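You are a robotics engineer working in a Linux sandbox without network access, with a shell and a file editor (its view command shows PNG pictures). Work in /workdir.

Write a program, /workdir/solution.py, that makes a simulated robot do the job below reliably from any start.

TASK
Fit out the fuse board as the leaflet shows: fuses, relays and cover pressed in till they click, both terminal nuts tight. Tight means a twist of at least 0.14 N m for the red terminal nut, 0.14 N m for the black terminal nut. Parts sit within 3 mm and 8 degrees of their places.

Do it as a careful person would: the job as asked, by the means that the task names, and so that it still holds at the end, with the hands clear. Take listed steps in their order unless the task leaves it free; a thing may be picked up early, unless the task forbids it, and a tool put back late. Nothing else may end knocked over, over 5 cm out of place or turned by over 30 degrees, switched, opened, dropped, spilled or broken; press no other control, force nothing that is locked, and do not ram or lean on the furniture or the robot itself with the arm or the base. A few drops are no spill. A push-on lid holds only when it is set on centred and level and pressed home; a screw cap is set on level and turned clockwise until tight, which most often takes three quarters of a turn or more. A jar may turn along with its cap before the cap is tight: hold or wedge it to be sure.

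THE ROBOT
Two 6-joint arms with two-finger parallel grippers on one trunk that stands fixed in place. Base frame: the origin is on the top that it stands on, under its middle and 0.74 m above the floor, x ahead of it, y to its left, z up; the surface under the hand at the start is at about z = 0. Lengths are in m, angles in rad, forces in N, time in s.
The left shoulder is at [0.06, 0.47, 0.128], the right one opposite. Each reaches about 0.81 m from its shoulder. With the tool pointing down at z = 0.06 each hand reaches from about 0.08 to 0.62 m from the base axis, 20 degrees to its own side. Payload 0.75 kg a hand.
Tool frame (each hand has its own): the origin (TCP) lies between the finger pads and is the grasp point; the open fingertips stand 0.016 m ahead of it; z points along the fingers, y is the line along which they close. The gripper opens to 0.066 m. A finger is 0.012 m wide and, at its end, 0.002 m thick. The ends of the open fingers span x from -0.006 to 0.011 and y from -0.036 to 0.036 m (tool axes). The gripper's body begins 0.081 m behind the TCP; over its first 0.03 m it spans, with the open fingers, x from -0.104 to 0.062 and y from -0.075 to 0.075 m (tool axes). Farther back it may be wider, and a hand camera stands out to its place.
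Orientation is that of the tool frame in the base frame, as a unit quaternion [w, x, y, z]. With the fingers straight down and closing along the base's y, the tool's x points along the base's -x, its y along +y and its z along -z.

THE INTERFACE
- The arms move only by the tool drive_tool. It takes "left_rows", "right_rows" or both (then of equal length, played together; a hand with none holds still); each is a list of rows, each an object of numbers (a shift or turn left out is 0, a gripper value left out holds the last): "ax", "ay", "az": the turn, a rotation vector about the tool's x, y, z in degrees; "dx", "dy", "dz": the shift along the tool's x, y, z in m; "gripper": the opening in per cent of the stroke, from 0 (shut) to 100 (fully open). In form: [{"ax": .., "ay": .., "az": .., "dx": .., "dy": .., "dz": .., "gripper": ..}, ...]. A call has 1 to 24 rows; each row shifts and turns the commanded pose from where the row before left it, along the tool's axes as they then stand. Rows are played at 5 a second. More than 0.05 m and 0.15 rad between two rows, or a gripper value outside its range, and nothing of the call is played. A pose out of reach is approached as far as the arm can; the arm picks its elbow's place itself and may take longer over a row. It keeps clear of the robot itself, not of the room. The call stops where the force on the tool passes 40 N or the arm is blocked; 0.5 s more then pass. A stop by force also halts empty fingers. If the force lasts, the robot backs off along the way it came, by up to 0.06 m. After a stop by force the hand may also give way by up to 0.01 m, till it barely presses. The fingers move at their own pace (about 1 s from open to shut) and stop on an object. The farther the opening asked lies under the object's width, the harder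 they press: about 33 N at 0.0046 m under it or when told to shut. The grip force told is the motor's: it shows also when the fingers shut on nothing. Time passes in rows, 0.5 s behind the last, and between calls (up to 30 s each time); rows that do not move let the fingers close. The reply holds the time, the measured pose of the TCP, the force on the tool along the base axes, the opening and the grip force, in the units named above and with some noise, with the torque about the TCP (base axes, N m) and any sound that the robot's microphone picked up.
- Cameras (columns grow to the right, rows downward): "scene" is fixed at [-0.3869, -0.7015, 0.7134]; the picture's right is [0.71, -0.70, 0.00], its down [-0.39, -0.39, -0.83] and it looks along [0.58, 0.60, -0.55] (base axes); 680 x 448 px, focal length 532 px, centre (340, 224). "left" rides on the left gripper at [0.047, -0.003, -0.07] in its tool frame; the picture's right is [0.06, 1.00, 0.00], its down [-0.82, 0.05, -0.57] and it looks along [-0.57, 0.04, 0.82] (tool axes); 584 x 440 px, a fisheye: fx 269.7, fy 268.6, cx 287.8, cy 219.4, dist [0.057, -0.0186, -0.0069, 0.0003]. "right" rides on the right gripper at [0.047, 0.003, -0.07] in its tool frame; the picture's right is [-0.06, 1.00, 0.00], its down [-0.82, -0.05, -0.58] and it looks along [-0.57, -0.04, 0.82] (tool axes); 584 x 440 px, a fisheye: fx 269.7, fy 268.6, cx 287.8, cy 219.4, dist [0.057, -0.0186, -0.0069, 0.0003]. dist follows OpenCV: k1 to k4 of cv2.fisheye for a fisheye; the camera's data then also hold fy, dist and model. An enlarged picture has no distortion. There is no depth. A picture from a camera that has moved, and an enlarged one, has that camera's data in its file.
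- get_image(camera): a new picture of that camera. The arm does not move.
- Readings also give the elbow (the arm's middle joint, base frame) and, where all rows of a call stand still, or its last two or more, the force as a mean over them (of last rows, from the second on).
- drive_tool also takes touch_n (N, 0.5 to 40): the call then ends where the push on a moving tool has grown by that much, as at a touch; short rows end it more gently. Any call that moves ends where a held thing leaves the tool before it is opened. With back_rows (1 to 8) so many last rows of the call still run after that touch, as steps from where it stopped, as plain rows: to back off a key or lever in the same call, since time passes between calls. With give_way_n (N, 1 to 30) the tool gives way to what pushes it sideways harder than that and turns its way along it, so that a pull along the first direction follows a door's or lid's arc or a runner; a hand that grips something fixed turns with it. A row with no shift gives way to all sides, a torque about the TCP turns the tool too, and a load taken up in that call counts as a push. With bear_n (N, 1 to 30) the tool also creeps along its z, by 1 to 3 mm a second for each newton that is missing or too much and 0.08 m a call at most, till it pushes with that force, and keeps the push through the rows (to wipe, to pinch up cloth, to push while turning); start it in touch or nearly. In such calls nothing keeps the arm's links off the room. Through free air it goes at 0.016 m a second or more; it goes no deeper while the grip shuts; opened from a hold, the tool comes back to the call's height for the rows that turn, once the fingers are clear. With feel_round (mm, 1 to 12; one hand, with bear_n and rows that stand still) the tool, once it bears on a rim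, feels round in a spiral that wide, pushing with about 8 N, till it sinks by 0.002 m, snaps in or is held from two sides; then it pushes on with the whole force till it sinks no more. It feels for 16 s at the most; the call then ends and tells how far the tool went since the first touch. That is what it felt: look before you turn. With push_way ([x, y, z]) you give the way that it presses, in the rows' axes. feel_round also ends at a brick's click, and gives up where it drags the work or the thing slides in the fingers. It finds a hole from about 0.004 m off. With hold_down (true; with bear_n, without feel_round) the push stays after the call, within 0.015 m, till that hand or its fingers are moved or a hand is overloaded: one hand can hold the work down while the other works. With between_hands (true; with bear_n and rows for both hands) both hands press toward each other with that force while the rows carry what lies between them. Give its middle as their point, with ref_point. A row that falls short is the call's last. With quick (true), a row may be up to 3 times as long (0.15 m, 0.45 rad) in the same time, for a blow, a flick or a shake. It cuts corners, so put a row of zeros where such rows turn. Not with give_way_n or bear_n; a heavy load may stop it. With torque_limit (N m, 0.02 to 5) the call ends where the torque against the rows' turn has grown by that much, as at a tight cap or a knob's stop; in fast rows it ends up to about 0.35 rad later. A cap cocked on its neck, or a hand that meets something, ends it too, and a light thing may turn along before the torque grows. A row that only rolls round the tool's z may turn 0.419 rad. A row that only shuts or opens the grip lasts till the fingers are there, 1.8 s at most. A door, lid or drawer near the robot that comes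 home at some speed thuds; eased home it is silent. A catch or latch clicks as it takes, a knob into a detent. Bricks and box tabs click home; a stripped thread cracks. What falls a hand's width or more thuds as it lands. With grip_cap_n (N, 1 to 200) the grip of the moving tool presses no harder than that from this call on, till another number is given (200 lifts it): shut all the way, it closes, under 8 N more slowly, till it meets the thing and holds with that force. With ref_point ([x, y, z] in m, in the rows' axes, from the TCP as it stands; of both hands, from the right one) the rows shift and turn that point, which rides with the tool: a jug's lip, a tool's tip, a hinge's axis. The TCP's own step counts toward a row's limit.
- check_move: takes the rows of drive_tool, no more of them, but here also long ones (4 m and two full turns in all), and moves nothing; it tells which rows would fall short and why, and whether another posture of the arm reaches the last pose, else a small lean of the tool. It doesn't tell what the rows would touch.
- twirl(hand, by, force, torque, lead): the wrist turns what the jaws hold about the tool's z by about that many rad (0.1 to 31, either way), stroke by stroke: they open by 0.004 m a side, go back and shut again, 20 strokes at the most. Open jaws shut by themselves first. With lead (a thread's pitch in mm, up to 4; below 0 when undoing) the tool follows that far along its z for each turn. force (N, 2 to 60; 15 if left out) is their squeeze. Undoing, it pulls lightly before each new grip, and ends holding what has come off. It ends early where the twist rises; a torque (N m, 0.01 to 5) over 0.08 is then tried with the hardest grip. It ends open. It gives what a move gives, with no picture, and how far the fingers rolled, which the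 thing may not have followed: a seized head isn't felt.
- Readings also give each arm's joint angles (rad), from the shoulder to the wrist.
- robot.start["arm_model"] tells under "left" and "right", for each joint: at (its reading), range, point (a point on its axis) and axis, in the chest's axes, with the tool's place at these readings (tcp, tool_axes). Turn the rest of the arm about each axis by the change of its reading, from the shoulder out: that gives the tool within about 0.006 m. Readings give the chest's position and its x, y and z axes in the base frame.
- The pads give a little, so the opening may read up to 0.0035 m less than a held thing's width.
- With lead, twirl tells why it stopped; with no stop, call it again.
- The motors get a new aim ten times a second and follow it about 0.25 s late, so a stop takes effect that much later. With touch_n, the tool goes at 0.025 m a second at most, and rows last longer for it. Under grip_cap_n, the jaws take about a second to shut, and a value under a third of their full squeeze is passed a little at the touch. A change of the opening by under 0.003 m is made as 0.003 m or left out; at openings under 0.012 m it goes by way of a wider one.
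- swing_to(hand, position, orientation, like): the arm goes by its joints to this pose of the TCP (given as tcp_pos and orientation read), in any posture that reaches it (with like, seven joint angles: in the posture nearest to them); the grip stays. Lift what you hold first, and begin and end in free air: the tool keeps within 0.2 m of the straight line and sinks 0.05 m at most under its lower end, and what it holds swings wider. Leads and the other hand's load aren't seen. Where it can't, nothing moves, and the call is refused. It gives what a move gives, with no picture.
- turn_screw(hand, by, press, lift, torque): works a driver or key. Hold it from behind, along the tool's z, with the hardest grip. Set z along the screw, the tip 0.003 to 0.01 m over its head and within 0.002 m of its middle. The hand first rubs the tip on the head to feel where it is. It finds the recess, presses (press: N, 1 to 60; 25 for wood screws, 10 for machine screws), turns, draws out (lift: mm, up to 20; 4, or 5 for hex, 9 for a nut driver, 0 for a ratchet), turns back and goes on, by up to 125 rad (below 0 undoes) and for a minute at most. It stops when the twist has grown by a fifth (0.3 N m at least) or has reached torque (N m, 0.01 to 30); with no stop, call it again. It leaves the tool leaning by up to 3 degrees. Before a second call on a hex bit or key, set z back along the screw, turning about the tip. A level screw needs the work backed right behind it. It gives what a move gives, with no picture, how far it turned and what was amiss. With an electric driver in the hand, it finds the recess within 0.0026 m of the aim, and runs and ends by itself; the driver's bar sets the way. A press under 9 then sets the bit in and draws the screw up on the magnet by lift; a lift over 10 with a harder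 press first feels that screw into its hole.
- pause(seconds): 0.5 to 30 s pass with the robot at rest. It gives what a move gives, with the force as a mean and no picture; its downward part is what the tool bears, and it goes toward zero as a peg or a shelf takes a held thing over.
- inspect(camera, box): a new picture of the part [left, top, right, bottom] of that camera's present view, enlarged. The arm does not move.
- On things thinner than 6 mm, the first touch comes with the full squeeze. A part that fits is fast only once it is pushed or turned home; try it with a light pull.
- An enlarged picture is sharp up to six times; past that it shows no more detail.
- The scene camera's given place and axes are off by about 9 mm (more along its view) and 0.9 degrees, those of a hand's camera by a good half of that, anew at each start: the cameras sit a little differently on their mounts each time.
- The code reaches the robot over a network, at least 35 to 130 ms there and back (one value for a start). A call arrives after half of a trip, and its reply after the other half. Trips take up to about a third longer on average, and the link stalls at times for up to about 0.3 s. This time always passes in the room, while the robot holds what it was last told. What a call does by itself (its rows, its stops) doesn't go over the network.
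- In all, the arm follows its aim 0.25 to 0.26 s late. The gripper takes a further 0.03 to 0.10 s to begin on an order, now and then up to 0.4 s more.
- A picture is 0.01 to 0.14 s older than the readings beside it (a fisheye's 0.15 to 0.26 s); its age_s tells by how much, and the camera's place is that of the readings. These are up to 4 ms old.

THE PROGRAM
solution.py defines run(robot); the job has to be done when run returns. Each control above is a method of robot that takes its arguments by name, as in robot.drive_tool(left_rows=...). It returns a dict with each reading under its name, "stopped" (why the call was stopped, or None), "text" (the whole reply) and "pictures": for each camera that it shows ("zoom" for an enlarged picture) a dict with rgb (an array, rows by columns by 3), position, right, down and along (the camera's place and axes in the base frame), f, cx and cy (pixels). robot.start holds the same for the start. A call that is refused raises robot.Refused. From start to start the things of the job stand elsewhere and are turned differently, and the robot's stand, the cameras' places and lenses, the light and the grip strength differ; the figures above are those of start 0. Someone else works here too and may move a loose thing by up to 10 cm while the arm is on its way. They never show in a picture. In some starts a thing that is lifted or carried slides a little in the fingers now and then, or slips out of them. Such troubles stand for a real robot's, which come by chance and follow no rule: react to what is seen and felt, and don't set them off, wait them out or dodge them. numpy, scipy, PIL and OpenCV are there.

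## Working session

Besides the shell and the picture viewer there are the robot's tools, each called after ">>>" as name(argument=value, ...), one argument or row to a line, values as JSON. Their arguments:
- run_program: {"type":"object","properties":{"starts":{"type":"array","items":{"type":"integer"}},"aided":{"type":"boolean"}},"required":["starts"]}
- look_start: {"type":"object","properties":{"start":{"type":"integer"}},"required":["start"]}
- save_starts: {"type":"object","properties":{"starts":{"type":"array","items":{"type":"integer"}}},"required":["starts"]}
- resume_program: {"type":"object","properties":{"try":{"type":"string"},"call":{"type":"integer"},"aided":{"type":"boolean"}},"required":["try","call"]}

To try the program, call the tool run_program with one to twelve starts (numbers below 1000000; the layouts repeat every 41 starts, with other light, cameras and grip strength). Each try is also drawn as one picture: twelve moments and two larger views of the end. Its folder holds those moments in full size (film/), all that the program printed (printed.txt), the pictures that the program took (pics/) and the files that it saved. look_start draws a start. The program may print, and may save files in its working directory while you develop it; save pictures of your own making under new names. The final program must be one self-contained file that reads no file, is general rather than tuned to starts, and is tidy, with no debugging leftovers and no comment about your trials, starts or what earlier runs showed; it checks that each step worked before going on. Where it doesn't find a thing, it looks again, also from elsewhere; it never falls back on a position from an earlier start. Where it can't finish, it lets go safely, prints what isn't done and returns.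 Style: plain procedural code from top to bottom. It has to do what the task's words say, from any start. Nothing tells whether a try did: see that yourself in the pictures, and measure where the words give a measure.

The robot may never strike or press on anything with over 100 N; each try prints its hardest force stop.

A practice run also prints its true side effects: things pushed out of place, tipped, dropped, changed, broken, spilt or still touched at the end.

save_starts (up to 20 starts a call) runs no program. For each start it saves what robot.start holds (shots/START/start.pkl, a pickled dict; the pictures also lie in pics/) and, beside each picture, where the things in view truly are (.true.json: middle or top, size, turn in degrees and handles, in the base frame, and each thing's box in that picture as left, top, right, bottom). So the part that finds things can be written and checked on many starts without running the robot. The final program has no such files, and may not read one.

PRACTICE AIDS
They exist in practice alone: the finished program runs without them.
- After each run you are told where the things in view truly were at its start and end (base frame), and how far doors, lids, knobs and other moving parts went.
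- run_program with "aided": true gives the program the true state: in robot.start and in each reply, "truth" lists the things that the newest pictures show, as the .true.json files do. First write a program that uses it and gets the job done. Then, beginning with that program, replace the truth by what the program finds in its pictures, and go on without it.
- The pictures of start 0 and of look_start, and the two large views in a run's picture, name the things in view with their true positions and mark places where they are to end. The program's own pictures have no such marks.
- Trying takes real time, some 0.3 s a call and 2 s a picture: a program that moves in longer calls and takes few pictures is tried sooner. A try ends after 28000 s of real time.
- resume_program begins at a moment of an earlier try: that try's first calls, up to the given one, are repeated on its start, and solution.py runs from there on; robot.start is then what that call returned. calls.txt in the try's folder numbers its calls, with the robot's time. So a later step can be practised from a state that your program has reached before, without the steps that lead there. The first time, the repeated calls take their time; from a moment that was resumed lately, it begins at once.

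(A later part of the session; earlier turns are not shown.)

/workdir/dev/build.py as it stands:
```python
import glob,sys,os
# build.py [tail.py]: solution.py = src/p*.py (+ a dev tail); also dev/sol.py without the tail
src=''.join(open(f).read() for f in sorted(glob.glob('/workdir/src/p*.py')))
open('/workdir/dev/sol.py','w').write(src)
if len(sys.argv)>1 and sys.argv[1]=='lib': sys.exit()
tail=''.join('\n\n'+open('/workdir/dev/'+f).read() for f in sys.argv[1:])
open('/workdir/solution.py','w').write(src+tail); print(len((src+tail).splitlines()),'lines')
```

```bash
cd /workdir/src; cat p8_hands.py; cat ../dev/rec.py ../dev/xd.py ../dev/off.py ../dev/t22.py ../dev/t37.py
```

```text
# ---------------------------------------------------------------- handling a part

def refit(job, view, part, guess, free, spread, axes, reach):
    """Measure a part in one view, starting from a guess at its pose. None if it does not show."""
    view.balanced = balanced(job, view)
    model, image = part.kind.model, outline_image(view, part.colour)
    coarse = view, np.maximum(image, -0.25), free
    if part.kind is NUT and unit(view.pose[:3, 3] - guess[:3, 3]) @ guess[:3, 2] > 0.6:
        model, image, spread = NUT_HOLE, view.grey, spread * [0.01, 0.01, 0.01, 1, 1, 0.1]
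        coarse = view, image, free
    fits = [fit_edges(model, start, [coarse], [5, 4, 3, 2, 2], spread, 0.05, axes)
            for start in [guess, *search_edges(model, [guess], coarse, reach)]]
    best = max(fits, key=lambda fit: fit.share)
    fit = fit_edges(model, best.pose, [(view, image, free)], [2.5, 2, 1.5], spread, 0.05, axes)
    return fit if fit.share > 0.4 else None


def refit_standing(job, arm, part):
    """Measure a part that stands or lies before the hand."""
    view = look(arm)
    fit = refit(job, view, part, part.pose, view.free, np.r_[0.01, 0.01, 0.04, 0.003, 0.003, 0.002], np.eye(4), 24)
    if fit is None:
        raise Setback("it is not where it was")
    return fit.pose


def holds(arm):
    return arm.held is not None and abs(arm.width + MM - held_width(arm.held.kind, inverse(arm.in_hand))) < 3.5 * MM


def measure_in_hand(job, arm, view):
    """Find how far the held part has slid between the fingers."""
    if not holds(arm):
        raise Setback("it has slipped out of the fingers")
    tool, cover = tool_pose(arm, view.joints), arm.held.kind is COVER
    free = view.free if cover else np.ones_like(view.free)
    for pitch, reach, share in ((0.02 if cover else 0.004, 12, 0.55), (0.02, 28, 0.7)):
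        fit = refit(job, view, arm.held, tool @ arm.in_hand, free, np.r_[0.01, pitch, 0.01, 0.004, 0.0005, 0.004], tool, reach)
        if fit is not None and fit.share > share:
            arm.in_hand = inverse(tool) @ fit.pose
            return fit
    return None


def has_turned(job, arm, view):
    """Whether a held fuse shows beyond the outline that it should have."""
    outline, coloured = np.zeros(view.grey.shape, np.uint8), likeness(view.balanced, arm.held.colour)[1].astype(np.uint8)
    paint_solid(outline, view, tool_pose(arm, view.joints) @ arm.in_hand, FUSE.solids[0], 1, 0)
    for part in job.parts:
        if part is not arm.held and part.pose is not None:
            paint_solid(coloured, view, part.pose, part.kind.solids[0], 0, 4)
    return coloured[grown(outline, 7) & ~grown(outline, 3)].mean() > 0.14


def pick_up(job, plan):
    arm, part = plan.arm, plan.part
    use(job, arm)
    travel(job, arm, solve_joints(arm, part.pose @ plan.grip @ shift(z=-APPROACH)), plan.opening)
    part.failed_grips.append(part.pose @ plan.grip)
    part.pose = refit_standing(job, arm, part)
    play = np.clip(0.4 * plan.room, 0.7, 2) * MM
    for back, tolerance in ((0.015, play), (0.006, 2 * play), (0, 0.8 * MM)):
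        glide(arm, part.pose @ plan.grip @ shift(z=-back), tolerance=tolerance)
        grip = inverse(part.pose) @ tool_pose(arm)
        if apart(grip, plan.grip @ shift(z=-back))[0] > 0.0045:
            raise Setback("something is in the fingers' way")
    set_fingers(arm, 0)
    arm.held, arm.plan, arm.in_hand = part, plan, inverse(plan.grip) @ shift(*(plan.grip - grip)[:3, 3])
    arm.in_hand[1, 3] = inverse(plan.grip)[1, 3]
    if not holds(arm):
        raise Setback("the fingers did not get it")
    glide(arm, shift(z=0.04) @ tool_pose(arm))
    measure_in_hand(job, arm, look(arm))


def has_room(job, arm, tool):
    """Whether the hand, with the fingers as they are, can be at this pose."""
    joints, obstacles, fingers = solve_joints(arm, tool[None]), obstacles_for(job, arm), finger_spheres(arm.width)
    return (joint_room(joints)[0] > -0.03 and clearance(arm, joints, arm.width, obstacles, fingers=False)[0] > 0.004
            and gaps(carry(tool, fingers[:, :3])[None], fingers[:, 3], obstacles)[0] > -MM)


def let_go(arm):
    arm.held.pose, arm.held = tool_pose(arm) @ arm.in_hand, None
    set_fingers(arm, arm.width + 0.007)
    glide(arm, shift(z=0.04) @ tool_pose(arm))


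def set_down(job, arm, place):
    """Set the held part down at a place; if it has slid in the fingers, as nearly so as the hand can."""
    planned = place @ arm.plan.grip
    travel(job, arm, solve_joints(arm, shift(z=0.03) @ planned))
    measure_in_hand(job, arm, look(arm))
    tool = place @ inverse(arm.in_hand)
    if not has_room(job, arm, tool):
        sunk = carry(place, arm.held.kind.skin)[:, 2].min() - carry(planned, load_of(arm))[:, 2].min()
        tool = shift(z=max(sunk, 0)) @ planned
    glide(arm, shift(z=0.004) @ tool)
    creep(arm, shift(z=-0.0005) @ tool)
    let_go(arm)


def locate(job, part):
    if part.pose is None:
        search(job, [part], [], part.last_place)
    if part.pose is not None:
        examine(job, part)
    if part.pose is None:
        raise Lost("it is not to be seen")


def fetch(job, part):
    """Get a part into a hand, first setting it down elsewhere if need be. Returns the plan for fitting it.

    The tilt of a fuse that leans on something is not known well enough, so such a fuse is laid flat first.
    """
    for _ in range(5):
        plan = direct = plan_fitting(job, part, part.pose)
        leaning = part.kind is FUSE and not part.flat
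        if direct is None or direct.room < 2 or part.failed_grips or leaning:
            other = plan_setting_down(job, part)
            plan = other if direct is None or other and other.cost + (-4 if leaning else 2) < direct.cost else direct
        if plan is None:
            raise Setback("the fingers cannot get at it")
        pick_up(job, plan)
        if plan is direct:
            return plan
        set_down(job, plan.arm, plan.goal)
        part.failed_grips = []
        locate(job, part)
    raise Setback("no grip brings it to its place")


# ---------------------------------------------------------------- pressing a part in

def latched(arm):
    """How many parts have been heard to click in and stay in."""
    return sum(sound.count("snap") - sound.count("pop") for sound in arm.sounds)


def sight_seat(job, arm, seat):
    """Look at the held part and the board. Returns the seat as seen."""
    view = look(arm)
    measure_in_hand(job, arm, view)
    if arm.held.kind is FUSE and has_turned(job, arm, view) or not has_room(job, arm, seat @ inverse(arm.in_hand)):
        raise Setback("it has shifted too far in the fingers")
    fit = fit_board(job, view)
    return (job.board if fit is None else fit.pose) @ inverse(job.board) @ seat


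def line_up(job, arm, seat, height, tolerance=np.inf):
    """Hold the part over its seat. Returns the seat as seen."""
    seen = sight_seat(job, arm, seat)
    glide(arm, shift(z=height) @ seen @ inverse(arm.in_hand), tolerance=tolerance)
    return seen


def height_over(arm, seat):
    return (inverse(seat) @ tool_pose(arm) @ arm.in_hand)[2, 3]


def feel_round(arm):
    """Let the arm feel for the opening under the part that it holds, and take the push off again."""
    rows, down = arm.name + "_rows", [float(value) for value in -tool_pose(arm)[2, :3]]
    take_readings(arm, arm.robot.drive_tool(**{rows: [{"dz": 0.0}] * 2}, bear_n=9, feel_round=4, push_way=down))
    if not arm.stopped:
        nudge = dict(zip(("dx", "dy", "dz"), (0.002 * value for value in down)))
        take_readings(arm, arm.robot.drive_tool(**{rows: [nudge] * 6}, touch_n=0.5))
    arm.aim = arm.joints


def press_home(arm, depth, forces):
    """Push the tool down by some depth, and then harder and harder, until something clicks or it sinks too far."""
    before, goal = latched(arm), shift(z=-max(depth, 0)) @ tool_pose(arm)
    path = straight(arm, goal, step=0.003)
    aims = led_aims(arm, path)
    for force in forces:
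        lead = push_lead(arm, path[-1], np.array([0, 0, -force]))
        if not drive(arm, aims + [path[-1] + lead] * 2, pace=0.25) or latched(arm) > before or tool_pose(arm)[2, 3] < goal[2, 3] - 0.003:
            break
        aims = []
    drive(arm, [arm.joints], pace=0.4)


def put_in(job, arm, seat):
    """Bring the held part into its seat. Tells whether it has clicked; if not, it stands there and wants a push or a turn."""
    kind = arm.held.kind
    travel(job, arm, solve_joints(arm, shift(z=kind.entry + 0.022) @ seat @ arm.plan.grip))
    for _ in range(3):
        line_up(job, arm, seat, kind.entry + 0.007)
        seen = line_up(job, arm, seat, kind.entry + 0.0025, 0.9 * MM)
        before = latched(arm)
        creep(arm, shift(z=kind.dip) @ seen @ inverse(arm.in_hand))
        if latched(arm) <= before and height_over(arm, seen) > kind.catch:
            feel_round(arm)
        if latched(arm) <= before and height_over(arm, seen) < (kind.catch + MM if kind is FUSE or kind is NUT else 0.006):
            if kind is NUT:
                return False
            press_home(arm, height_over(arm, seen), (11, 15) if kind is FUSE else (11, 17, 23, 29))
            if latched(arm) <= before and kind is FUSE and 0.002 < height_over(arm, sight_seat(job, arm, seat)) < 0.008:
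                return False
        if latched(arm) > before:
            return True
        creep(arm, shift(z=kind.entry + 0.016 - height_over(arm, seen)) @ tool_pose(arm))
    raise Setback("it does not go in")


def hand_above(job, point, yaws):
    """Take a hand, fingers down, to 4 cm above a point, at the handiest of some turns. Returns its arm."""
    tools = shift(*point) @ spin(Z, yaws) @ spin(Y, np.pi)
    options = [(posture_cost(joints), arm, joints) for arm in job.arms for joints in solve_joints(arm, shift(z=0.04) @ tools)]
    _, arm, joints = min(options, key=lambda option: option[0])
    use(job, arm)
    travel(job, arm, joints)
    return arm


def stands_in_seat(job, part):
    off = (inverse(seats(job, part)[0]) @ part.pose)[:3]
    return part.kind is not NUT and length(off[:2, 3]) < 0.004 and abs(off[2, 2]) > 0.95 and -0.004 < off[2, 3] < 0.009


def press_with_fingertips(job, part):
    """Press on a part that stands in its seat. Tells whether it clicked."""
    before, seat = latched(job.arms[0]), seats(job, part)[0]
    above = seat[:3, 3] + [0, 0, part.kind.half[2] + 0.011]
    arm = hand_above(job, above + [0, 0, PAD_END[2]], job.board_place[2] + np.arange(2) * np.pi + (part.kind is COVER) * np.pi / 2)
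    set_fingers(arm, 0.01)
    glide(arm, shift(*(above - carry(tool_pose(arm), PAD_END[None])[0])) @ tool_pose(arm), tolerance=MM)
    press_home(arm, 0.011, (11, 17, 23, 29))
    glide(arm, shift(z=0.04) @ tool_pose(arm))
    return latched(arm) > before


# ---------------------------------------------------------------- tightening a nut

WRIST_TURN = 2.7
NUT_TURNS = 4.5


def roll_to(arm, angle, **options):
    """Turn the wrist alone. Tells whether it got there without a stop."""
    return drive(arm, [np.r_[arm.aim[:5], angle]], **options)


def grip_nut(arm, stud, roll, inward):
    """Grip a nut on its stud anew, with the wrist at this angle and the nut so far inward on the pads."""
    set_fingers(arm, 0.036)
    joints = solve_joints(arm, shift(*stud) @ shift(z=0.0095) @ spin(Y, np.pi))
    joints[5] = roll
    follow(arm, [joints])
    glide(arm, tool_pose(arm, joints) @ shift(x=-inward), tolerance=1.3 * MM)
    set_fingers(arm, 0)
    if not holds(arm):
        raise Setback("it is not on its stud")


def twist_home(arm):
    """Turn a gripped nut on in small steps. Tells whether it bears a twist well over the one asked for."""
    twists = []
    for _ in range(12):
        roll_to(arm, arm.aim[5] + 0.06)
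        twists.append(arm.twist)
        if len(twists) > 2 and np.mean(twists[-3:]) > 0.29:
            break
    roll_to(arm, arm.joints[5])
    return np.mean(twists[-3:]) > 0.21 and holds(arm)


def screw_down(arm, seat):
    """Run the held nut down its stud, stroke by stroke, and tighten it. One that jams high up is eased back."""
    stud, turned = np.r_[(tool_pose(arm) @ arm.in_hand)[:2, 3], seat[2, 3]], 0
    drive(arm, [arm.joints + push_lead(arm, arm.joints, np.array([0, 0, -4.0]))])
    for _ in range(16):
        start = arm.joints[5]
        free = roll_to(arm, WRIST_TURN, torque_limit=0.12)
        turned += arm.joints[5] - start
        if not free:
            grip_nut(arm, stud, 0, 0.0025)
            if twist_home(arm):
                if turned > NUT_TURNS * 2 * np.pi:
                    return
                roll_to(arm, -WRIST_TURN)
                turned -= WRIST_TURN
        grip_nut(arm, stud, -WRIST_TURN, 0)
    raise Setback("it does not get tight")
import pickle as _pk, time as _tm, os as _os, sys as _sys
np.set_printoptions(precision=2,suppress=True,linewidth=200,legacy="1.25")
_KINDS=dict(F=FUSE,R=RELAY,N=NUT,C=COVER); _V=[]
import builtins as _b
_out=None
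def print(*a,**k):
    global _out
    if 'file' in k and k['file'] is not _sys.stdout: return _b.print(*a,**k)
    if _out is None: _out=open('dev.txt','w')
    k.pop('file',None); k['flush']=True; _b.print(*a,file=_out,**k)
    if str(a[0]).startswith(('END','Not done','The fuse board')) or _os.getcwd().startswith('/tmp'): _b.print(*a,**k)
class Rec:
    """dev: logs every call and reply"""
    def __init__(s,robot,n=0): s._r=robot; s.start=robot.start; s.Refused=robot.Refused; s.t=0; s.n=n; s.f=open('log.txt','w'); s.zooms=[]
    def __getattr__(s,n):
        f=getattr(s._r,n)
        def g(**kw):
            s.n+=1; r=f(**kw); s.t=r.get('t',s.t)
            h='right' if 'right_rows' in kw or 'right' in (kw.get('hand'),kw.get('camera')) else 'left'
            fr=_sys._getframe(1); who=[]
            while fr and len(who)<6: who.append(fr.f_code.co_name); fr=fr.f_back
            odd=[l for l in r['text'].split('\n') if not l.startswith(('t:','left_','right_','left joints','right joints','chest','stops so'))] if n!='get_image' else ''
            if n=='check_move': odd=r['text'][:150]
            print(s.n,s.t,n,h,'<'.join(w for w in who if w not in('drive','follow','<module>')),{k:(len(v) if 'rows' in k else v) for k,v in kw.items()},*[r.get(h+k,'') for k in('_tcp_pos','_wrist_force','_wrist_torque','_grip_width')],odd,file=s.f,flush=True)
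            return r
        return g
def pack(v): return dict(arm=v.arm.name,joints=v.joints,width=v.width,lens=v.lens)
_look=look
def look(arm):
    v=_look(arm); _V.append(dict(pack(v),n=arm.robot.n,tag=_sys._getframe(1).f_code.co_name,errors=arm.errors.copy(),held=arm.held and (arm.held.colour,arm.held.kind.name),in_hand=arm.in_hand)); return v
def tw(p): return to_twist(p)*np.repeat([57.3,1000],3)
def dump_views(robot): _pk.dump((dict(robot.start),_V),open('views.pkl','wb'))
class _P(_pk.Pickler):
    def persistent_id(s,o):
        if isinstance(o,Rec): return 'robot'
        if isinstance(o,Record):
            if hasattr(o,'rgb'): return 'view'
            for k,v in _KINDS.items():
                if o is v: return k
def checkpoint(job,note=''):
    n=job.arms[0].robot.n; _P(open(f'ck{n}.pkl','wb')).dump(job); print('CK',n,note)
def restore(robot,run,n):
    robot=Rec(robot,n)
    class U(_pk.Unpickler):
        def persistent_load(s,k): return robot if k=='robot' else None if k=='view' else _KINDS[k]
    return robot,U(open(f'/workdir/runs/{run}/ck{n}.pkl','rb')).load()
import traceback as _tb
def _wrap(name,before=None,after=None):
    f=globals()[name]
    def g(*a,**k):
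        if before: before(*a,**k)
        t0=_tm.process_time(); r=f(*a,**k); g.dt=_tm.process_time()-t0
        if after: after(r,*a,**k)
        return r
    globals()[name]=g
_J=Record()
def _n(): return f'{_J.job.robot.n}@{_J.job.robot.t:.0f}'
def _st(arm,k):
    if getattr(_J,'seen',None) is not None: print('   ',k,_n(),tw(inverse(_J.seen@spin(Z,0))@tool_pose(arm)@arm.in_hand),latched(arm),str(arm.stopped)[:60] if arm.stopped else '')
_wrap('make_job',None,lambda r,*a:setattr(_J,'job',r))
_wrap('fit_part',lambda job,p:(checkpoint(job),print('PART',job.parts.index(p) if 0 else [q is p for q in job.parts].index(True),p.colour,p.kind.name,_n())))
_wrap('examine',None,lambda r,job,p:print('  exam',_n(),None if p.pose is None else (p.pose[:3,3]*1000,'zaxis',p.pose[:3,2],'sure',round(p.sureness,2),'flat',p.flat)))
_wrap('search',None,lambda r,job,w,v,c=None:print('  search',_n(),len(_V),'missing',[p.colour+p.kind.name for p in job.parts if p.pose is None]))
_wrap('plan_setting_down',None,lambda r,job,p:print('  stage',r and tw(r.goal),'cpu %.0f'%plan_setting_down.dt))
_wrap('pick_up',lambda job,pl:print('  pick',_n(),pl.arm.name,'cost %.1f'%pl.cost,tw(pl.grip),round(pl.opening,3)),lambda r,job,pl:print('    refit',tw(inverse(pl.start)@pl.part.pose),'w',pl.arm.width))
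_wrap('measure_in_hand',lambda job,arm,v:setattr(_J,'h',arm.in_hand),lambda r,job,arm,v:print('    inhand',_n(),r and round(r.share,2),tw(inverse(_J.h)@arm.in_hand)))
_wrap('line_up',None,lambda r,job,arm,seat,h,t=None:(setattr(_J,'seen',r),t and (print('    board',(r-seat)[:3,3]*1000),_st(arm,'lined'))))
_wrap('creep',None,lambda r,arm,g:_sys._getframe(2).f_code.co_name=='put_in' and _st(arm,'crept'))
_wrap('feel_round',None,lambda r,arm:_st(arm,'felt'))
_wrap('press_home',None,lambda r,arm,d,f:arm.held and _st(arm,'pressed'))
_wrap('press_with_fingertips',None,lambda r,job,p:print('TIPS',_n(),r))
_wrap('twist_home',None,lambda r,arm:print('    twist',_n(),r))
_wrap('free_hands',lambda job:(print('  RECOVER',_n())))
_run=run
def run(robot):
    robot=Rec(robot)
    try: _run(robot)
    finally:
        dump_views(robot); L=open('log.txt').read()
        print('END t',robot.t,'calls',robot.n,'pics',len(_V),{k:L.count(k) for k in('thud','pop','crack','left the tool','snap')},'setbacks',open('dev.txt').read().count('Setback'),'MB',__import__('resource').getrusage(0).ru_maxrss//1024,'cpu %.0f'%_tm.process_time())
import os; os.environ['OMP_NUM_THREADS']='1'; os.environ['OPENBLAS_NUM_THREADS']='1'
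import sys; sys.path.insert(0,'/workdir/dev')
import pickle,time,glob
import sol
from sol import *
np.set_printoptions(precision=2,suppress=True,linewidth=200)
def unpack(job,d):
    arm=job.arms[d['arm']=='right']; rgb=d['rgb'].astype(np.float32)
    v=Record(arm=arm,joints=d['joints'],width=d['width'],lens=d['lens'],rgb=rgb,grey=blur(np.log(rgb.mean(2)+12),0.7)); place_view(v); return v
def bgr(v,g=0.7): return np.ascontiguousarray((255*(v.rgb[:,:,::-1]/255)**g).astype(np.uint8))
def dots(im,px,col=(0,255,0),r=0.7,sc=1,o=(0,0)):
    for u in px:
        if np.isfinite(u).all() and abs(u).max()<3000: cv2.circle(im,tuple(int(c) for c in ((u-o+.5)*sc-.5)*16),int(r*16),col,-1,16,4)
    return im
def sheet(ims,cols,name='a',sc=1):
    ims=[cv2.resize(i,None,fx=sc,fy=sc,interpolation=cv2.INTER_AREA if sc<1 else cv2.INTER_CUBIC) for i in ims]
    ims=[cv2.cvtColor(i,cv2.COLOR_GRAY2BGR) if i.ndim==2 else i for i in ims]
    H=max(i.shape[0] for i in ims);W=max(i.shape[1] for i in ims)
    ims=[cv2.copyMakeBorder(i,0,H-i.shape[0],0,W-i.shape[1],0) for i in ims]
    while len(ims)%cols: ims.append(ims[0]*0)
    cv2.imwrite(f'/workdir/view/{name}.png',np.vstack([np.hstack(ims[i:i+cols]) for i in range(0,len(ims),cols)]))
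def load(path):
    st,D=pickle.load(open(path,'rb'))
    if len(st['pictures'])<3:
        for p in sorted(glob.glob('/workdir/runs/*_'+path.split('/')[-2].split('_')[1]+'/views.pkl')):
            st=pickle.load(open(p,'rb'))[0]
            if len(st['pictures'])==3: break
    robot=Record(start=st)
    job=Record(arms=[make_arm(robot,'left',1,[]),make_arm(robot,'right',-1,[])],parts=[],sightings=[],views=[],fixtures={},board_place=np.zeros(3),random=np.random.default_rng(0))
    V=[unpack(job,d) for d in D]
    for v,d in zip(V,D): v.tag=d.get('tag')
    return job,V,st
from off import *
import io
def ck(run,n):
    K=dict(F=FUSE,R=RELAY,N=NUT,C=COVER)
    class U(pickle.Unpickler):
        def persistent_load(s,k): return K.get(k)
    return U(open(f'/workdir/runs/{run}/ck{n}.pkl','rb')).load()
if __name__=='__main__':
  J=ck('025_start2',225)
  for run in ('025_start2','026_start2'):
    st,D=pickle.load(open(f'/workdir/runs/{run}/views.pkl','rb')); job,V,st=load(f'/workdir/runs/{run}/views.pkl')
    for v,d in zip(V,D):
        if d['n']<215 or d['n']==229: continue
        v.arm.errors=d['errors']; place_view(v); T=tool_pose(v.arm,v.joints)
        g=search_edges(NUT_HOLE,[shift(z=.005 if d['n']>220 else .03)@J.seat],(v,v.grey,v.free*0+1),24)[0]
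        f=fit_edges(NUT_HOLE,g,[(v,v.grey,v.free*0+1)],[4,3,2,2],np.r_[[1e-4]*3,.004,.004,.02],.05)
        o=v.pose[:3,3]; r=unit(carry(f.pose,np.array([[0,0,.006]]))[0]-o); t=(J.seat[:2,3]-o[:2])@r[:2]/(r[:2]@r[:2])
        print(d['n'],round(f.share,2),'by axis',(o+t*r-J.seat[:3,3])*1000-[0,0,6],'by size',(f.pose[:3,3]-J.seat[:3,3])*1000,'tcp',(T[:3,3]-J.seat[:3,3])*1000,round(v.joints[5],2))
from pv import *
from t22 import ck
def wire(im,v,pose,solid,col,sc,o):
    C=box_corners(solid); u=(pixels_of(v,carry(pose,C))-o+.5)*sc
    for i in range(8):
        for j in range(i):
            if (C[i]!=C[j]).sum()==1: cv2.line(im,tuple((u[i]*16).astype(int)),tuple((u[j]*16).astype(int)),col,1,16,4)
def crop(v,P,r=60,sc=3):
    o=pixels_of(v,P[None,:3,3])[0].astype(int)-r
    im=np.pad(bgr(v,.8),((200,200),(200,200),(0,0)))[o[1]+200:o[1]+200+2*r,o[0]+200:o[0]+200+2*r]
    return cv2.resize(im,None,fx=sc,fy=sc,interpolation=cv2.INTER_CUBIC),o
if __name__=='__main__':
  run='033_start23'; J=ck(run,387); p=J.parts[5]; print(p.pose); ims=[]
  for n in [n for n in pics(run) if 357<n<420][:8]:
    v=view_of(run,n,J); im,o=crop(v,p.pose)
    for s in FUSE.solids: wire(im,v,p.pose,s,(255,0,255),3,o)
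    for s in RACK_SOLIDS: wire(im,v,J.board,s,(255,100,0),3,o)
    ims.append(im)
  sheet(ims,3,sc=1.3)
```

```bash
cd /workdir; ls runs/038_start9 | head -40; cat runs/038_start9/dev.txt | tail -30; cat runs/038_start17/dev.txt | tail -60
```

```text
calls.txt
ck112.pkl
ck233.pkl
ck272.pkl
ck300.pkl
ck343.pkl
ck412.pkl
ck457.pkl
ck501.pkl
ck561.pkl
ck588.pkl
ck670.pkl
dev.txt
film
film.png
log.txt
pics
printed.txt
solution.py
views.pkl
    board [0.49 0.6  0.44]
    lined 546@1080 [ 0.16  0.19  0.22 -0.18 -0.59 14.53] 7 
    crept 547@1081 [-0.1  -0.33 -0.22  0.67  0.3   9.02] 7 
    pressed 550@1085 [ 0.1  -0.44 -0.21  1.74 -0.19  3.57] 7 
    inhand 551@1085 1.0 [-0.01 -0.    0.01 -0.04  0.    0.12]
TIPS 561@1105 True
CK 561 
PART 8 cream relay 561@1105
  exam 566@1117 (array([512.56, 201.04,  23.  ]), 'zaxis', array([0., 0., 1.]), 'sure', 0.26, 'flat', True)
  pick 566@1117 left cost 3.7 [  -0.   -150.01   -0.      7.95    0.     10.77] 0.034
    inhand 576@1134 0.93 [-0.04  0.01  0.23  0.16  0.1   0.26]
    refit [ 0.33  0.45  1.23 -0.5   1.99 -0.78] w 0.0208
    inhand 578@1138 0.8 [-0.09  0.03  0.07  0.07 -0.04  0.13]
    inhand 580@1140 0.75 [-0.09  0.03  0.12 -0.    0.02  0.33]
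    board [ 0.6  -0.08 -1.35]
    lined 584@1144 [-0.23 -0.31 -0.08 -0.2   0.75 18.93] 8 
    crept 585@1147 [ 0.38  0.4  -0.05  0.15  0.03  5.97] 8 
    felt 586@1161 [-1.67  3.76 -0.01 -0.05  0.67  0.99] 9 stopped in row 2 (left hand): it sank and bears again, or is
CK 588 
PART 9 black relay 588@1164
  search 670@1397 138 missing ['blackrelay']
Setback with the black relay: it is not to be seen.
  RECOVER 670@1397
CK 670 
PART 9 black relay 670@1397
  search 756@1619 164 missing ['blackrelay']
Setback with the black relay: it is not to be seen.
  RECOVER 756@1619
Not done: the black relay, the black terminal nut, the red terminal nut, the clear cover.
END t 1624.4 calls 758 pics 164 {'thud': 0, 'pop': 0, 'crack': 0, 'left the tool': 0, 'snap': 9} setbacks 2 MB 406 cpu 498
  pick 502@738 left cost 5.9 [171.2   -0.    55.63 -14.4    0.    12.16] 0.041
    inhand 512@751 1.0 [-0.02  0.    0.18  0.02  0.01  0.14]
    refit [-0.06  0.01  0.05  0.79 -0.55 -0.32] w 0.0279
    inhand 516@760 1.0 [-0.02  0.    0.15 -0.09 -0.01  0.99]
    inhand 518@762 1.0 [ 0.03  0.   -0.09  0.03 -0.   -0.02]
    board [-0.4  -0.   -0.14]
    lined 519@763 [ 0.03 -0.13  0.09  0.8   0.26 14.86] 7 
    crept 520@765 [ 0.1  -0.67  0.19  0.61  0.68  6.93] 7 
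    pressed 523@768 [-0.03 -1.25 -0.1   1.07  0.68  0.67] 8 
CK 525 
PART 8 cream relay 525@771
  exam 529@780 (array([232.59, 304.62,  22.99]), 'zaxis', array([0., 0., 1.]), 'sure', 0.14, 'flat', False)
  pick 530@780 left cost 3.4 [177.28  -0.    31.26  -7.71   0.    12.41] 0.034
    inhand 542@794 0.79 [ 0.04 -0.97  0.69  0.8   0.07 -1.14]
    refit [-0.04  0.06  0.53 -0.65 -0.    1.56] w 0.0207
    inhand 545@799 0.7 [ 0.34 -0.69 -0.68 -0.05  0.11 -0.05]
    inhand 547@800 0.76 [ 0.63 -0.37  0.02  0.11  0.22  0.5 ]
    board [-0.82  0.07 -0.18]
    lined 551@805 [ 0.1   0.07 -0.2  -0.99 -0.1  15.09] 8 
    crept 552@807 [ 0.06 -0.25  0.1   0.08  1.28  5.24] 8 
    felt 553@816 [ 0.49 -1.7   0.73  0.22  1.53 -0.03] 9 stopped in row 2 (left hand): it sank and bears again, or is
CK 555 
PART 9 black relay 555@819
  exam 559@824 (array([174.03, -28.06,  23.  ]), 'zaxis', array([0., 0., 1.]), 'sure', 0.22, 'flat', True)
  pick 559@824 right cost 1.7 [  0.   180.01   0.     4.5    0.    13.3 ] 0.034
    inhand 571@845 0.67 [ 0.05  0.09 -0.29 -1.02 -0.02  0.08]
    refit [-0.4   0.55  0.61 -1.87 -1.67 -2.38] w 0.0207
    inhand 573@848 None [0. 0. 0. 0. 0. 0.]
    inhand 575@850 None [0. 0. 0. 0. 0. 0.]
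    board [ 2.01 -1.53  0.  ]
    lined 576@851 [-0.06  0.14  0.03 -0.31 -0.6  17.35] 9 
    crept 577@853 [ 0.01 -0.08 -0.03  1.11  0.17  4.  ] 9 
    felt 579@872 [-1.42 -1.6   0.68  0.39  1.76 -0.57] 10 stopped in row 2 (right hand): the force on the tool changed
CK 581 
PART 10 black terminal nut 581@875
  search 603@907 115 missing []
  exam 611@915 (array([ 122.28, -283.06,   10.  ]), 'zaxis', array([0., 0., 1.]), 'sure', 0.2, 'flat', True)
  pick 612@915 right cost 2.5 [-46.59 173.88   0.    -0.    -0.    10.3 ] 0.036
    inhand 621@927 0.9 [-0.37  0.77 -0.01 -0.45 -0.19 -0.84]
    refit [-0.83 -0.89 -0.56  1.96 -1.57  0.38] w 0.0231
    inhand 624@930 1.0 [-0.31 -0.15 -0.25  0.28 -0.05 -0.23]
    inhand 626@931 0.95 [-0.    0.   -0.    0.14  0.16 -0.26]
    board [-0.  0.  0.]
    lined 629@935 [-0.15 -0.12  0.02 -0.22 -0.57 15.46] 10 
    crept 630@936 [ 0.92  0.08  0.01 -0.12  2.97 13.18] 10 
    felt 632@954 [ 0.88 -0.08  0.11  1.45 11.56  8.67] 10 stopped in row 2 (right hand): the force on the tool changed
Setback with the black terminal nut: it is not on its stud.
  RECOVER 641@973
CK 643 
PART 10 black terminal nut 643@976
  search 725@1153 147 missing ['blackterminal nut']
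Setback with the black terminal nut: it is not to be seen.
  RECOVER 725@1153
CK 725 
PART 10 black terminal nut 725@1153
  search 807@1326 173 missing ['blackterminal nut']
Setback with the black terminal nut: it is not to be seen.
  RECOVER 807@1326
Not done: the black terminal nut, the red terminal nut, the clear cover.
END t 1331.8 calls 809 pics 173 {'thud': 0, 'pop': 0, 'crack': 0, 'left the tool': 0, 'snap': 10} setbacks 3 MB 422 cpu 149
```

```bash
cd /workdir; sed -n 560,660p runs/038_start17/log.txt | cut -c1-260
```

```text
560 829.7 drive_tool left travel<use<pick_up<g {'left_rows': 21} [0.2689, 0.4517, 0.3874] [-0.6, -1.0, -2.4] [0.01, -0.16, 0.0] 0.0657 []
561 834.3 drive_tool right travel<pick_up<g<fetch {'right_rows': 20} [0.1695, -0.0175, 0.0609] [0.1, -2.0, -1.0] [0.17, 0.04, -0.06] 0.0342 []
562 834.3 get_image right look<look<refit_standing<pick_up<g<fetch {'camera': 'right'}     
563 835.9 drive_tool right glide<pick_up<g<fetch {'right_rows': 4} [0.1724, -0.017, 0.0429] [2.1, 7.2, -0.4] [-0.17, 0.01, 0.04] 0.0342 []
564 837.2 drive_tool right glide<pick_up<g<fetch {'right_rows': 3} [0.1721, -0.0183, 0.0367] [0.1, -1.2, 0.5] [-0.11, 0.02, 0.03] 0.0342 []
565 838.4 drive_tool right glide<pick_up<g<fetch {'right_rows': 3} [0.1722, -0.016, 0.0319] [-1.6, -3.7, -1.3] [0.22, -0.02, -0.01] 0.0342 []
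566 839.5 drive_tool right glide<pick_up<g<fetch {'right_rows': 3} [0.1724, -0.0148, 0.0314] [0.9, 5.6, 0.2] [-0.19, -0.02, -0.02] 0.0342 []
567 840.7 drive_tool right glide<pick_up<g<fetch {'right_rows': 3} [0.1716, -0.0183, 0.0281] [0.3, -0.4, -1.3] [-0.03, -0.05, -0.01] 0.0342 []
568 841.9 drive_tool right glide<pick_up<g<fetch {'right_rows': 3} [0.1717, -0.0176, 0.0307] [-0.6, -4.8, -1.1] [0.23, 0.01, 0.0] 0.0342 []
569 843.0 drive_tool right set_fingers<pick_up<g<fetch<fit_part<g {'right_rows': 1, 'grip_cap_n': 200} [0.1717, -0.0167, 0.031] [0.3, 2.9, -0.1] [-0.25, -0.02, 0.03] 0.0207 []
570 844.9 drive_tool right glide<pick_up<g<fetch {'right_rows': 6} [0.1723, -0.0169, 0.0694] [-0.3, -1.1, -2.4] [0.07, -0.02, 0.02] 0.0207 []
571 844.9 get_image right look<look<pick_up<g<fetch<fit_part {'camera': 'right'}     
572 847.9 drive_tool right travel<put_in<fit_part<g {'right_rows': 11} [0.3354, -0.0792, 0.0973] [0.5, 0.4, -0.8] [0.03, 0.04, -0.04] 0.0207 []
573 847.9 get_image right look<look<sight_seat<line_up<g<put_in {'camera': 'right'}     
574 849.6 drive_tool right glide<line_up<g<put_in {'right_rows': 4} [0.3352, -0.0794, 0.0827] [-0.5, -0.9, -1.7] [0.02, 0.07, -0.03] 0.0207 []
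575 849.6 get_image right look<look<sight_seat<line_up<g<put_in {'camera': 'right'}     
576 851.0 drive_tool right glide<line_up<g<put_in {'right_rows': 3} [0.3374, -0.0798, 0.0769] [-2.7, -4.6, -2.2] [0.16, -0.05, -0.03] 0.0207 []
577 853.4 drive_tool right creep<g<put_in<fit_part {'right_rows': 9} [0.3367, -0.0785, 0.0636] [-1.9, -2.7, 7.4] [-0.13, 0.22, -0.01] 0.0207 []
578 870.6 drive_tool right feel_round<g<put_in<fit_part<g<<lambda> {'right_rows': 2, 'bear_n': 9, 'feel_round': 4, 'push_way': [-0.0009260630267111889, 0.00860085139078012, 0.9999625831813028]} [0.3346, -0.0795, 0.0602] [-6.3, -9.9, 9.9] [0.03, 0.01, 0.0] 0.02
579 871.5 drive_tool right feel_round<g<put_in<fit_part<g<<lambda> {'right_rows': 6, 'touch_n': 0.5} [0.3346, -0.0795, 0.0594] [-0.7, -1.3, -1.8] [0.23, -0.01, 0.04] 0.0207 ['heard: snap', "stopped in row 2 (right hand): the force on the tool changed by as muc
580 872.8 drive_tool right set_fingers<let_go<fit_part<g<<lambda><persist {'right_rows': 1, 'grip_cap_n': 200} [0.3319, -0.0806, 0.0597] [-3.1, -6.4, -1.3] [0.22, -0.11, -0.02] 0.0279 []
581 874.6 drive_tool right glide<let_go<fit_part<g {'right_rows': 6} [0.3297, -0.0802, 0.0965] [0.4, 0.8, -0.9] [0.03, -0.14, 0.02] 0.0279 []
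582 878.5 drive_tool right travel<use<glance<look_at {'right_rows': 16} [0.2658, -0.4478, 0.3904] [-0.1, -1.1, 1.6] [0.04, 0.22, 0.06] 0.0279 []
583 880.9 drive_tool left travel<glance<look_at<search {'left_rows': 8} [0.3141, 0.3994, 0.227] [3.1, -0.3, 2.8] [0.05, 0.17, -0.06] 0.0657 []
584 880.9 get_image left look<look<glance<look_at<search<g {'camera': 'left'}     
585 880.9 check_move right allowed<glance<look_at<search<g<locate {'right_rows': 24}     every row is in reach
586 883.8 drive_tool left travel<use<glance<look_at {'left_rows': 8} [0.2676, 0.4451, 0.3898] [2.5, 1.5, 3.3] [-0.01, 0.16, -0.08] 0.0657 []
587 883.8 check_move right allowed<travel<glance<look_at<search<g {'right_rows': 24}     every row is in reach
588 886.5 drive_tool right travel<glance<look_at<search {'right_rows': 10} [0.1174, -0.3182, 0.2196] [0.3, 2.1, 2.6] [0.04, -0.2, -0.13] 0.0657 []
589 886.5 get_image right look<look<glance<look_at<search<g {'camera': 'right'}     
590 886.5 check_move left allowed<glance<look_at<search<g<locate {'left_rows': 24}     every row is in reach
591 889.5 drive_tool right travel<use<glance<look_at {'right_rows': 10} [0.2707, -0.4436, 0.3844] [-1.2, 0.6, -5.4] [-0.04, -0.19, -0.04] 0.0657 []
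592 889.5 check_move left allowed<travel<glance<look_at<search<g {'left_rows': 24}     every row is in reach
593 892.1 drive_tool left travel<glance<look_at<search {'left_rows': 10} [0.1009, 0.3214, 0.2198] [-1.8, 0.0, -0.2] [-0.07, -0.16, 0.07] 0.0657 []
594 892.1 get_image left look<look<glance<look_at<search<g {'camera': 'left'}     
595 895.0 drive_tool left travel<use<glance<look_at {'left_rows': 10} [0.271, 0.4454, 0.3885] [0.8, -0.5, 0.6] [-0.05, 0.23, -0.01] 0.0657 []
596 897.2 drive_tool right travel<glance<look_at<search {'right_rows': 8} [0.4345, -0.4322, 0.2351] [5.6, 0.6, 3.5] [0.04, 0.21, -0.01] 0.0657 []
597 897.2 get_image right look<look<glance<look_at<search<g {'camera': 'right'}     
598 899.6 drive_tool right travel<use<glance<look_at {'right_rows': 8} [0.2666, -0.4453, 0.3913] [-1.2, 0.3, -1.3] [0.0, -0.2, -0.01] 0.0657 []
599 901.9 drive_tool left travel<glance<look_at<search {'left_rows': 8} [0.4149, 0.4885, 0.2272] [-1.0, 0.3, -0.7] [-0.1, 0.02, -0.01] 0.0657 []
600 901.9 get_image left look<look<glance<look_at<search<g {'camera': 'left'}     
601 904.4 drive_tool left travel<use<glance<look_at {'left_rows': 8} [0.2682, 0.4447, 0.3915] [0.1, 1.4, 4.0] [-0.01, 0.21, -0.02] 0.0657 []
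602 906.8 drive_tool right travel<glance<look_at<search {'right_rows': 9} [0.2006, -0.451, 0.2443] [1.4, -0.2, -0.7] [0.01, -0.25, 0.0] 0.0657 []
603 906.8 get_image right look<look<glance<look_at<search<g {'camera': 'right'}     
604 906.8 check_move right allowed<glance<look_at<examine<g<locate {'right_rows': 24}     every row is in reach
605 906.8 check_move right allowed<travel<glance<look_at<examine<g {'right_rows': 24}     every row is in reach
606 909.9 drive_tool right travel<glance<look_at<examine {'right_rows': 9} [0.1707, -0.3217, 0.0638] [1.2, 0.3, -0.8] [-0.02, -0.01, 0.06] 0.0657 []
607 909.9 get_image right look<look<glance<look_at<examine<g {'camera': 'right'}     
608 909.9 check_move right allowed<glance<look_at<examine<g<locate {'right_rows': 24}     every row is in reach
609 909.9 check_move right allowed<travel<glance<look_at<examine<g {'right_rows': 24}     every row is in reach
610 914.7 drive_tool right travel<glance<look_at<examine {'right_rows': 19} [0.1578, -0.2761, 0.0823] [0.0, -1.2, -2.7] [0.11, -0.13, -0.04] 0.0657 []
611 914.7 get_image right look<look<glance<look_at<examine<g {'camera': 'right'}     
612 914.7 check_move right allowed<<genexpr><cramp<plan_move<plan_fitting<fetch {'right_rows': 24}     every row is in reach
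613 914.7 check_move right allowed<travel<pick_up<g<fetch<fit_part {'right_rows': 24}     every row is in reach
614 919.7 drive_tool right travel<pick_up<g<fetch {'right_rows': 18} [0.1266, -0.2773, 0.0534] [-1.4, -1.2, -1.1] [0.1, -0.07, -0.01] 0.0357 []
615 919.7 get_image right look<look<refit_standing<pick_up<g<fetch {'camera': 'right'}     
616 921.4 drive_tool right glide<pick_up<g<fetch {'right_rows': 4} [0.1266, -0.2762, 0.0339] [0.5, 0.0, 0.2] [-0.2, -0.01, 0.01] 0.0357 []
617 922.5 drive_tool right glide<pick_up<g<fetch {'right_rows': 3} [0.1261, -0.2769, 0.0253] [-1.1, -3.2, -1.2] [0.13, -0.05, 0.05] 0.0357 []
618 923.7 drive_tool right glide<pick_up<g<fetch {'right_rows': 3} [0.1266, -0.2761, 0.0195] [0.2, 2.1, -0.5] [-0.25, 0.01, 0.02] 0.0357 []
619 924.9 drive_tool right set_fingers<pick_up<g<fetch<fit_part<g {'right_rows': 1, 'grip_cap_n': 200} [0.1266, -0.2757, 0.0195] [0.2, 3.3, 0.1] [-0.22, 0.02, 0.04] 0.0234 []
620 926.6 drive_tool right glide<pick_up<g<fetch {'right_rows': 6} [0.1264, -0.2762, 0.0588] [-0.4, 0.0, -0.6] [0.0, -0.02, 0.03] 0.0231 []
621 926.6 get_image right look<look<pick_up<g<fetch<fit_part {'camera': 'right'}     
622 926.6 check_move right allowed<travel<put_in<fit_part<g<<lambda> {'right_rows': 24}     every row is in reach
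623 929.5 drive_tool right travel<put_in<fit_part<g {'right_rows': 10} [0.2742, -0.1521, 0.0807] [-0.2, -0.9, -0.2] [0.09, 0.08, -0.01] 0.0231 []
624 929.5 get_image right look<look<sight_seat<line_up<g<put_in {'camera': 'right'}     
625 931.0 drive_tool right glide<line_up<g<put_in {'right_rows': 4} [0.2735, -0.1527, 0.0687] [1.0, 1.0, -1.5] [0.06, -0.02, 0.03] 0.0231 []
626 931.0 get_image right look<look<sight_seat<line_up<g<put_in {'camera': 'right'}     
627 932.3 drive_tool right glide<line_up<g<put_in {'right_rows': 3} [0.2726, -0.1537, 0.0649] [1.3, 1.1, 0.2] [-0.16, 0.18, -0.04] 0.0231 []
628 933.5 drive_tool right glide<line_up<g<put_in {'right_rows': 3} [0.2728, -0.1537, 0.0641] [-0.4, 0.1, -0.5] [-0.17, -0.03, 0.01] 0.0231 []
629 934.6 drive_tool right glide<line_up<g<put_in {'right_rows': 3} [0.2729, -0.1532, 0.0646] [-0.2, -2.4, -1.7] [0.24, -0.08, -0.03] 0.0231 []
630 936.2 drive_tool right creep<g<put_in<fit_part {'right_rows': 5} [0.2746, -0.1504, 0.0624] [1.4, 2.1, 11.2] [-0.29, 0.23, -0.05] 0.0231 []
631 953.0 drive_tool right feel_round<g<put_in<fit_part<g<<lambda> {'right_rows': 2, 'bear_n': 9, 'feel_round': 4, 'push_way': [0.022176691282263936, -0.01947582857346634, 0.9995643483363881]} [0.2803, -0.1437, 0.0578] [-0.6, -2.0, 10.1] [-0.26, 0.19, -0.03] 0
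632 953.9 drive_tool right feel_round<g<put_in<fit_part<g<<lambda> {'right_rows': 6, 'touch_n': 0.5} [0.2802, -0.1437, 0.0579] [0.3, -1.1, -0.3] [0.2, -0.13, 0.04] 0.0231 ["stopped in row 2 (right hand): the force on the tool changed by as much as was asked; t
633 954.7 drive_tool right screw_down<fit_part<g<<lambda><persist {'right_rows': 1} [0.2801, -0.1437, 0.0579] [0.7, 1.8, 1.1] [0.21, -0.13, -0.02] 0.0231 []
634 958.0 drive_tool right roll_to<screw_down<fit_part<g<<lambda> {'right_rows': 12, 'torque_limit': 0.12} [0.2842, -0.1474, 0.0578] [2.5, -1.5, 2.5] [-0.01, 0.02, 0.0] 0.0231 []
635 959.0 drive_tool right set_fingers<grip_nut<screw_down<fit_part<g<<lambda> {'right_rows': 1, 'grip_cap_n': 200} [0.2795, -0.1454, 0.0574] [1.0, 1.3, 2.7] [-0.09, 0.12, -0.01] 0.0363 []
636 964.5 drive_tool right grip_nut<screw_down<fit_part<g {'right_rows': 24} [0.2754, -0.1348, 0.0588] [-3.2, 1.8, 12.5] [0.08, 0.38, -0.19] 0.0363 []
637 968.2 drive_tool right grip_nut<screw_down<fit_part<g {'right_rows': 16} [0.2816, -0.1419, 0.047] [1.8, 2.8, -0.8] [0.2, -0.06, -0.04] 0.0363 []
638 969.4 drive_tool right glide<grip_nut<screw_down<fit_part {'right_rows': 3} [0.2783, -0.1454, 0.0436] [3.5, 5.6, -0.1] [-0.16, 0.17, -0.04] 0.0363 []
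639 970.6 drive_tool right glide<grip_nut<screw_down<fit_part {'right_rows': 3} [0.2791, -0.145, 0.0463] [-1.6, -4.0, -3.1] [0.25, -0.05, 0.01] 0.0363 []
640 971.7 drive_tool right glide<grip_nut<screw_down<fit_part {'right_rows': 3} [0.2797, -0.1446, 0.0475] [-2.3, -3.9, -2.1] [0.22, -0.11, -0.01] 0.0363 []
641 972.9 drive_tool right set_fingers<grip_nut<screw_down<fit_part<g<<lambda> {'right_rows': 1, 'grip_cap_n': 200} [0.2791, -0.1439, 0.0475] [0.2, 1.4, -0.7] [-0.25, 0.08, 0.04] 0.0 []
642 974.5 drive_tool right set_fingers<free_hands<g<persist<run<run {'right_rows': 1, 'grip_cap_n': 200} [0.2796, -0.1441, 0.0476] [-0.4, -0.5, -0.1] [-0.12, 0.19, -0.02] 0.036 []
643 976.1 drive_tool right glide<free_hands<g<persist {'right_rows': 5} [0.2792, -0.1432, 0.076] [-0.5, -0.9, -1.7] [0.1, -0.04, -0.02] 0.036 []
644 978.2 drive_tool right travel<glance<look_at<search {'right_rows': 7} [0.2178, -0.1653, 0.2474] [-0.5, -1.8, -4.2] [0.22, -0.05, 0.01] 0.066 []
645 978.2 get_image right look<look<glance<look_at<search<g {'camera': 'right'}     
646 981.1 drive_tool right travel<glance<look_at<search {'right_rows': 9} [0.123, -0.1252, 0.2253] [-0.5, 0.8, 0.0] [0.06, 0.05, 0.07] 0.066 []
647 981.1 get_image right look<look<glance<look_at<search<g {'camera': 'right'}     
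648 986.8 drive_tool right travel<use<glance<look_at {'right_rows': 24} [0.2942, -0.3777, 0.3534] [1.8, 0.9, -2.1] [0.01, -0.11, -0.03] 0.066 []
649 989.3 drive_tool right travel<use<glance<look_at {'right_rows': 10} [0.2694, -0.4473, 0.3894] [0.0, -0.7, 2.8] [0.01, 0.19, 0.05] 0.066 []
650 991.5 drive_tool left travel<glance<look_at<search {'left_rows': 8} [0.3125, 0.4226, 0.2263] [2.3, -0.6, 2.4] [0.07, 0.2, -0.02] 0.0657 []
651 991.5 get_image left look<look<glance<look_at<search<g {'camera': 'left'}     
652 993.8 drive_tool left travel<use<glance<look_at {'left_rows': 7} [0.269, 0.4446, 0.3904] [0.7, 0.4, -0.3] [-0.08, -0.05, -0.06] 0.0657 []
653 996.2 drive_tool right travel<glance<look_at<search {'right_rows': 9} [0.3636, -0.2798, 0.2203] [-3.7, -0.2, -2.0] [0.01, -0.21, -0.09] 0.066 []
654 996.2 get_image right look<look<glance<look_at<search<g {'camera': 'right'}     
655 996.2 check_move left allowed<glance<look_at<search<g<locate {'left_rows': 24}     every row is in reach
656 999.1 drive_tool right travel<use<glance<look_at {'right_rows': 9} [0.2678, -0.4471, 0.3906] [-1.0, -1.7, -1.8] [0.08, -0.19, 0.06] 0.066 []
657 999.1 check_move left allowed<travel<glance<look_at<search<g {'left_rows': 24}     every row is in reach
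658 1002.4 drive_tool left travel<glance<look_at<search {'left_rows': 13} [0.1169, 0.3531, 0.211] [0.3, -0.9, -0.9] [-0.02, -0.15, 0.06] 0.0657 []
659 1002.4 get_image left look<look<glance<look_at<search<g {'camera': 'left'}     
660 1005.9 drive_tool left travel<use<glance<look_at {'left_rows': 13} [0.2697, 0.4458, 0.3889] [0.4, 0.8, -0.3] [-0.04, 0.12, 0.02] 0.0657 []
```

```bash
cd /workdir/dev; python3 build.py lib; python3 pv.py 038_start17 615-647; grep -n "^63[012] " ../runs/038_start17/log.txt | cut -c1-900; cat ../runs/038_start17/printed.txt | tail -5
```

```text
630:630 936.2 drive_tool right creep<g<put_in<fit_part {'right_rows': 5} [0.2746, -0.1504, 0.0624] [1.4, 2.1, 11.2] [-0.29, 0.23, -0.05] 0.0231 []
631:631 953.0 drive_tool right feel_round<g<put_in<fit_part<g<<lambda> {'right_rows': 2, 'bear_n': 9, 'feel_round': 4, 'push_way': [0.022176691282263936, -0.01947582857346634, 0.9995643483363881]} [0.2803, -0.1437, 0.0578] [-0.6, -2.0, 10.1] [-0.26, 0.19, -0.03] 0.0231 ['the right tool went since the first touch: [0.0056, 0.0066, -0.0046]']
632:632 953.9 drive_tool right feel_round<g<put_in<fit_part<g<<lambda> {'right_rows': 6, 'touch_n': 0.5} [0.2802, -0.1437, 0.0579] [0.3, -1.1, -0.3] [0.2, -0.13, 0.04] 0.0231 ["stopped in row 2 (right hand): the force on the tool changed by as much as was asked; the commanded pose now lies on the row's line, as far along as the tool got"]
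Not done: the black terminal nut, the red terminal nut, the clear cover.
END t 1331.8 calls 809 pics 173 {'thud': 0, 'pop': 0, 'crack': 0, 'left the tool': 0, 'snap': 10} setbacks 3 MB 422 cpu 149
```

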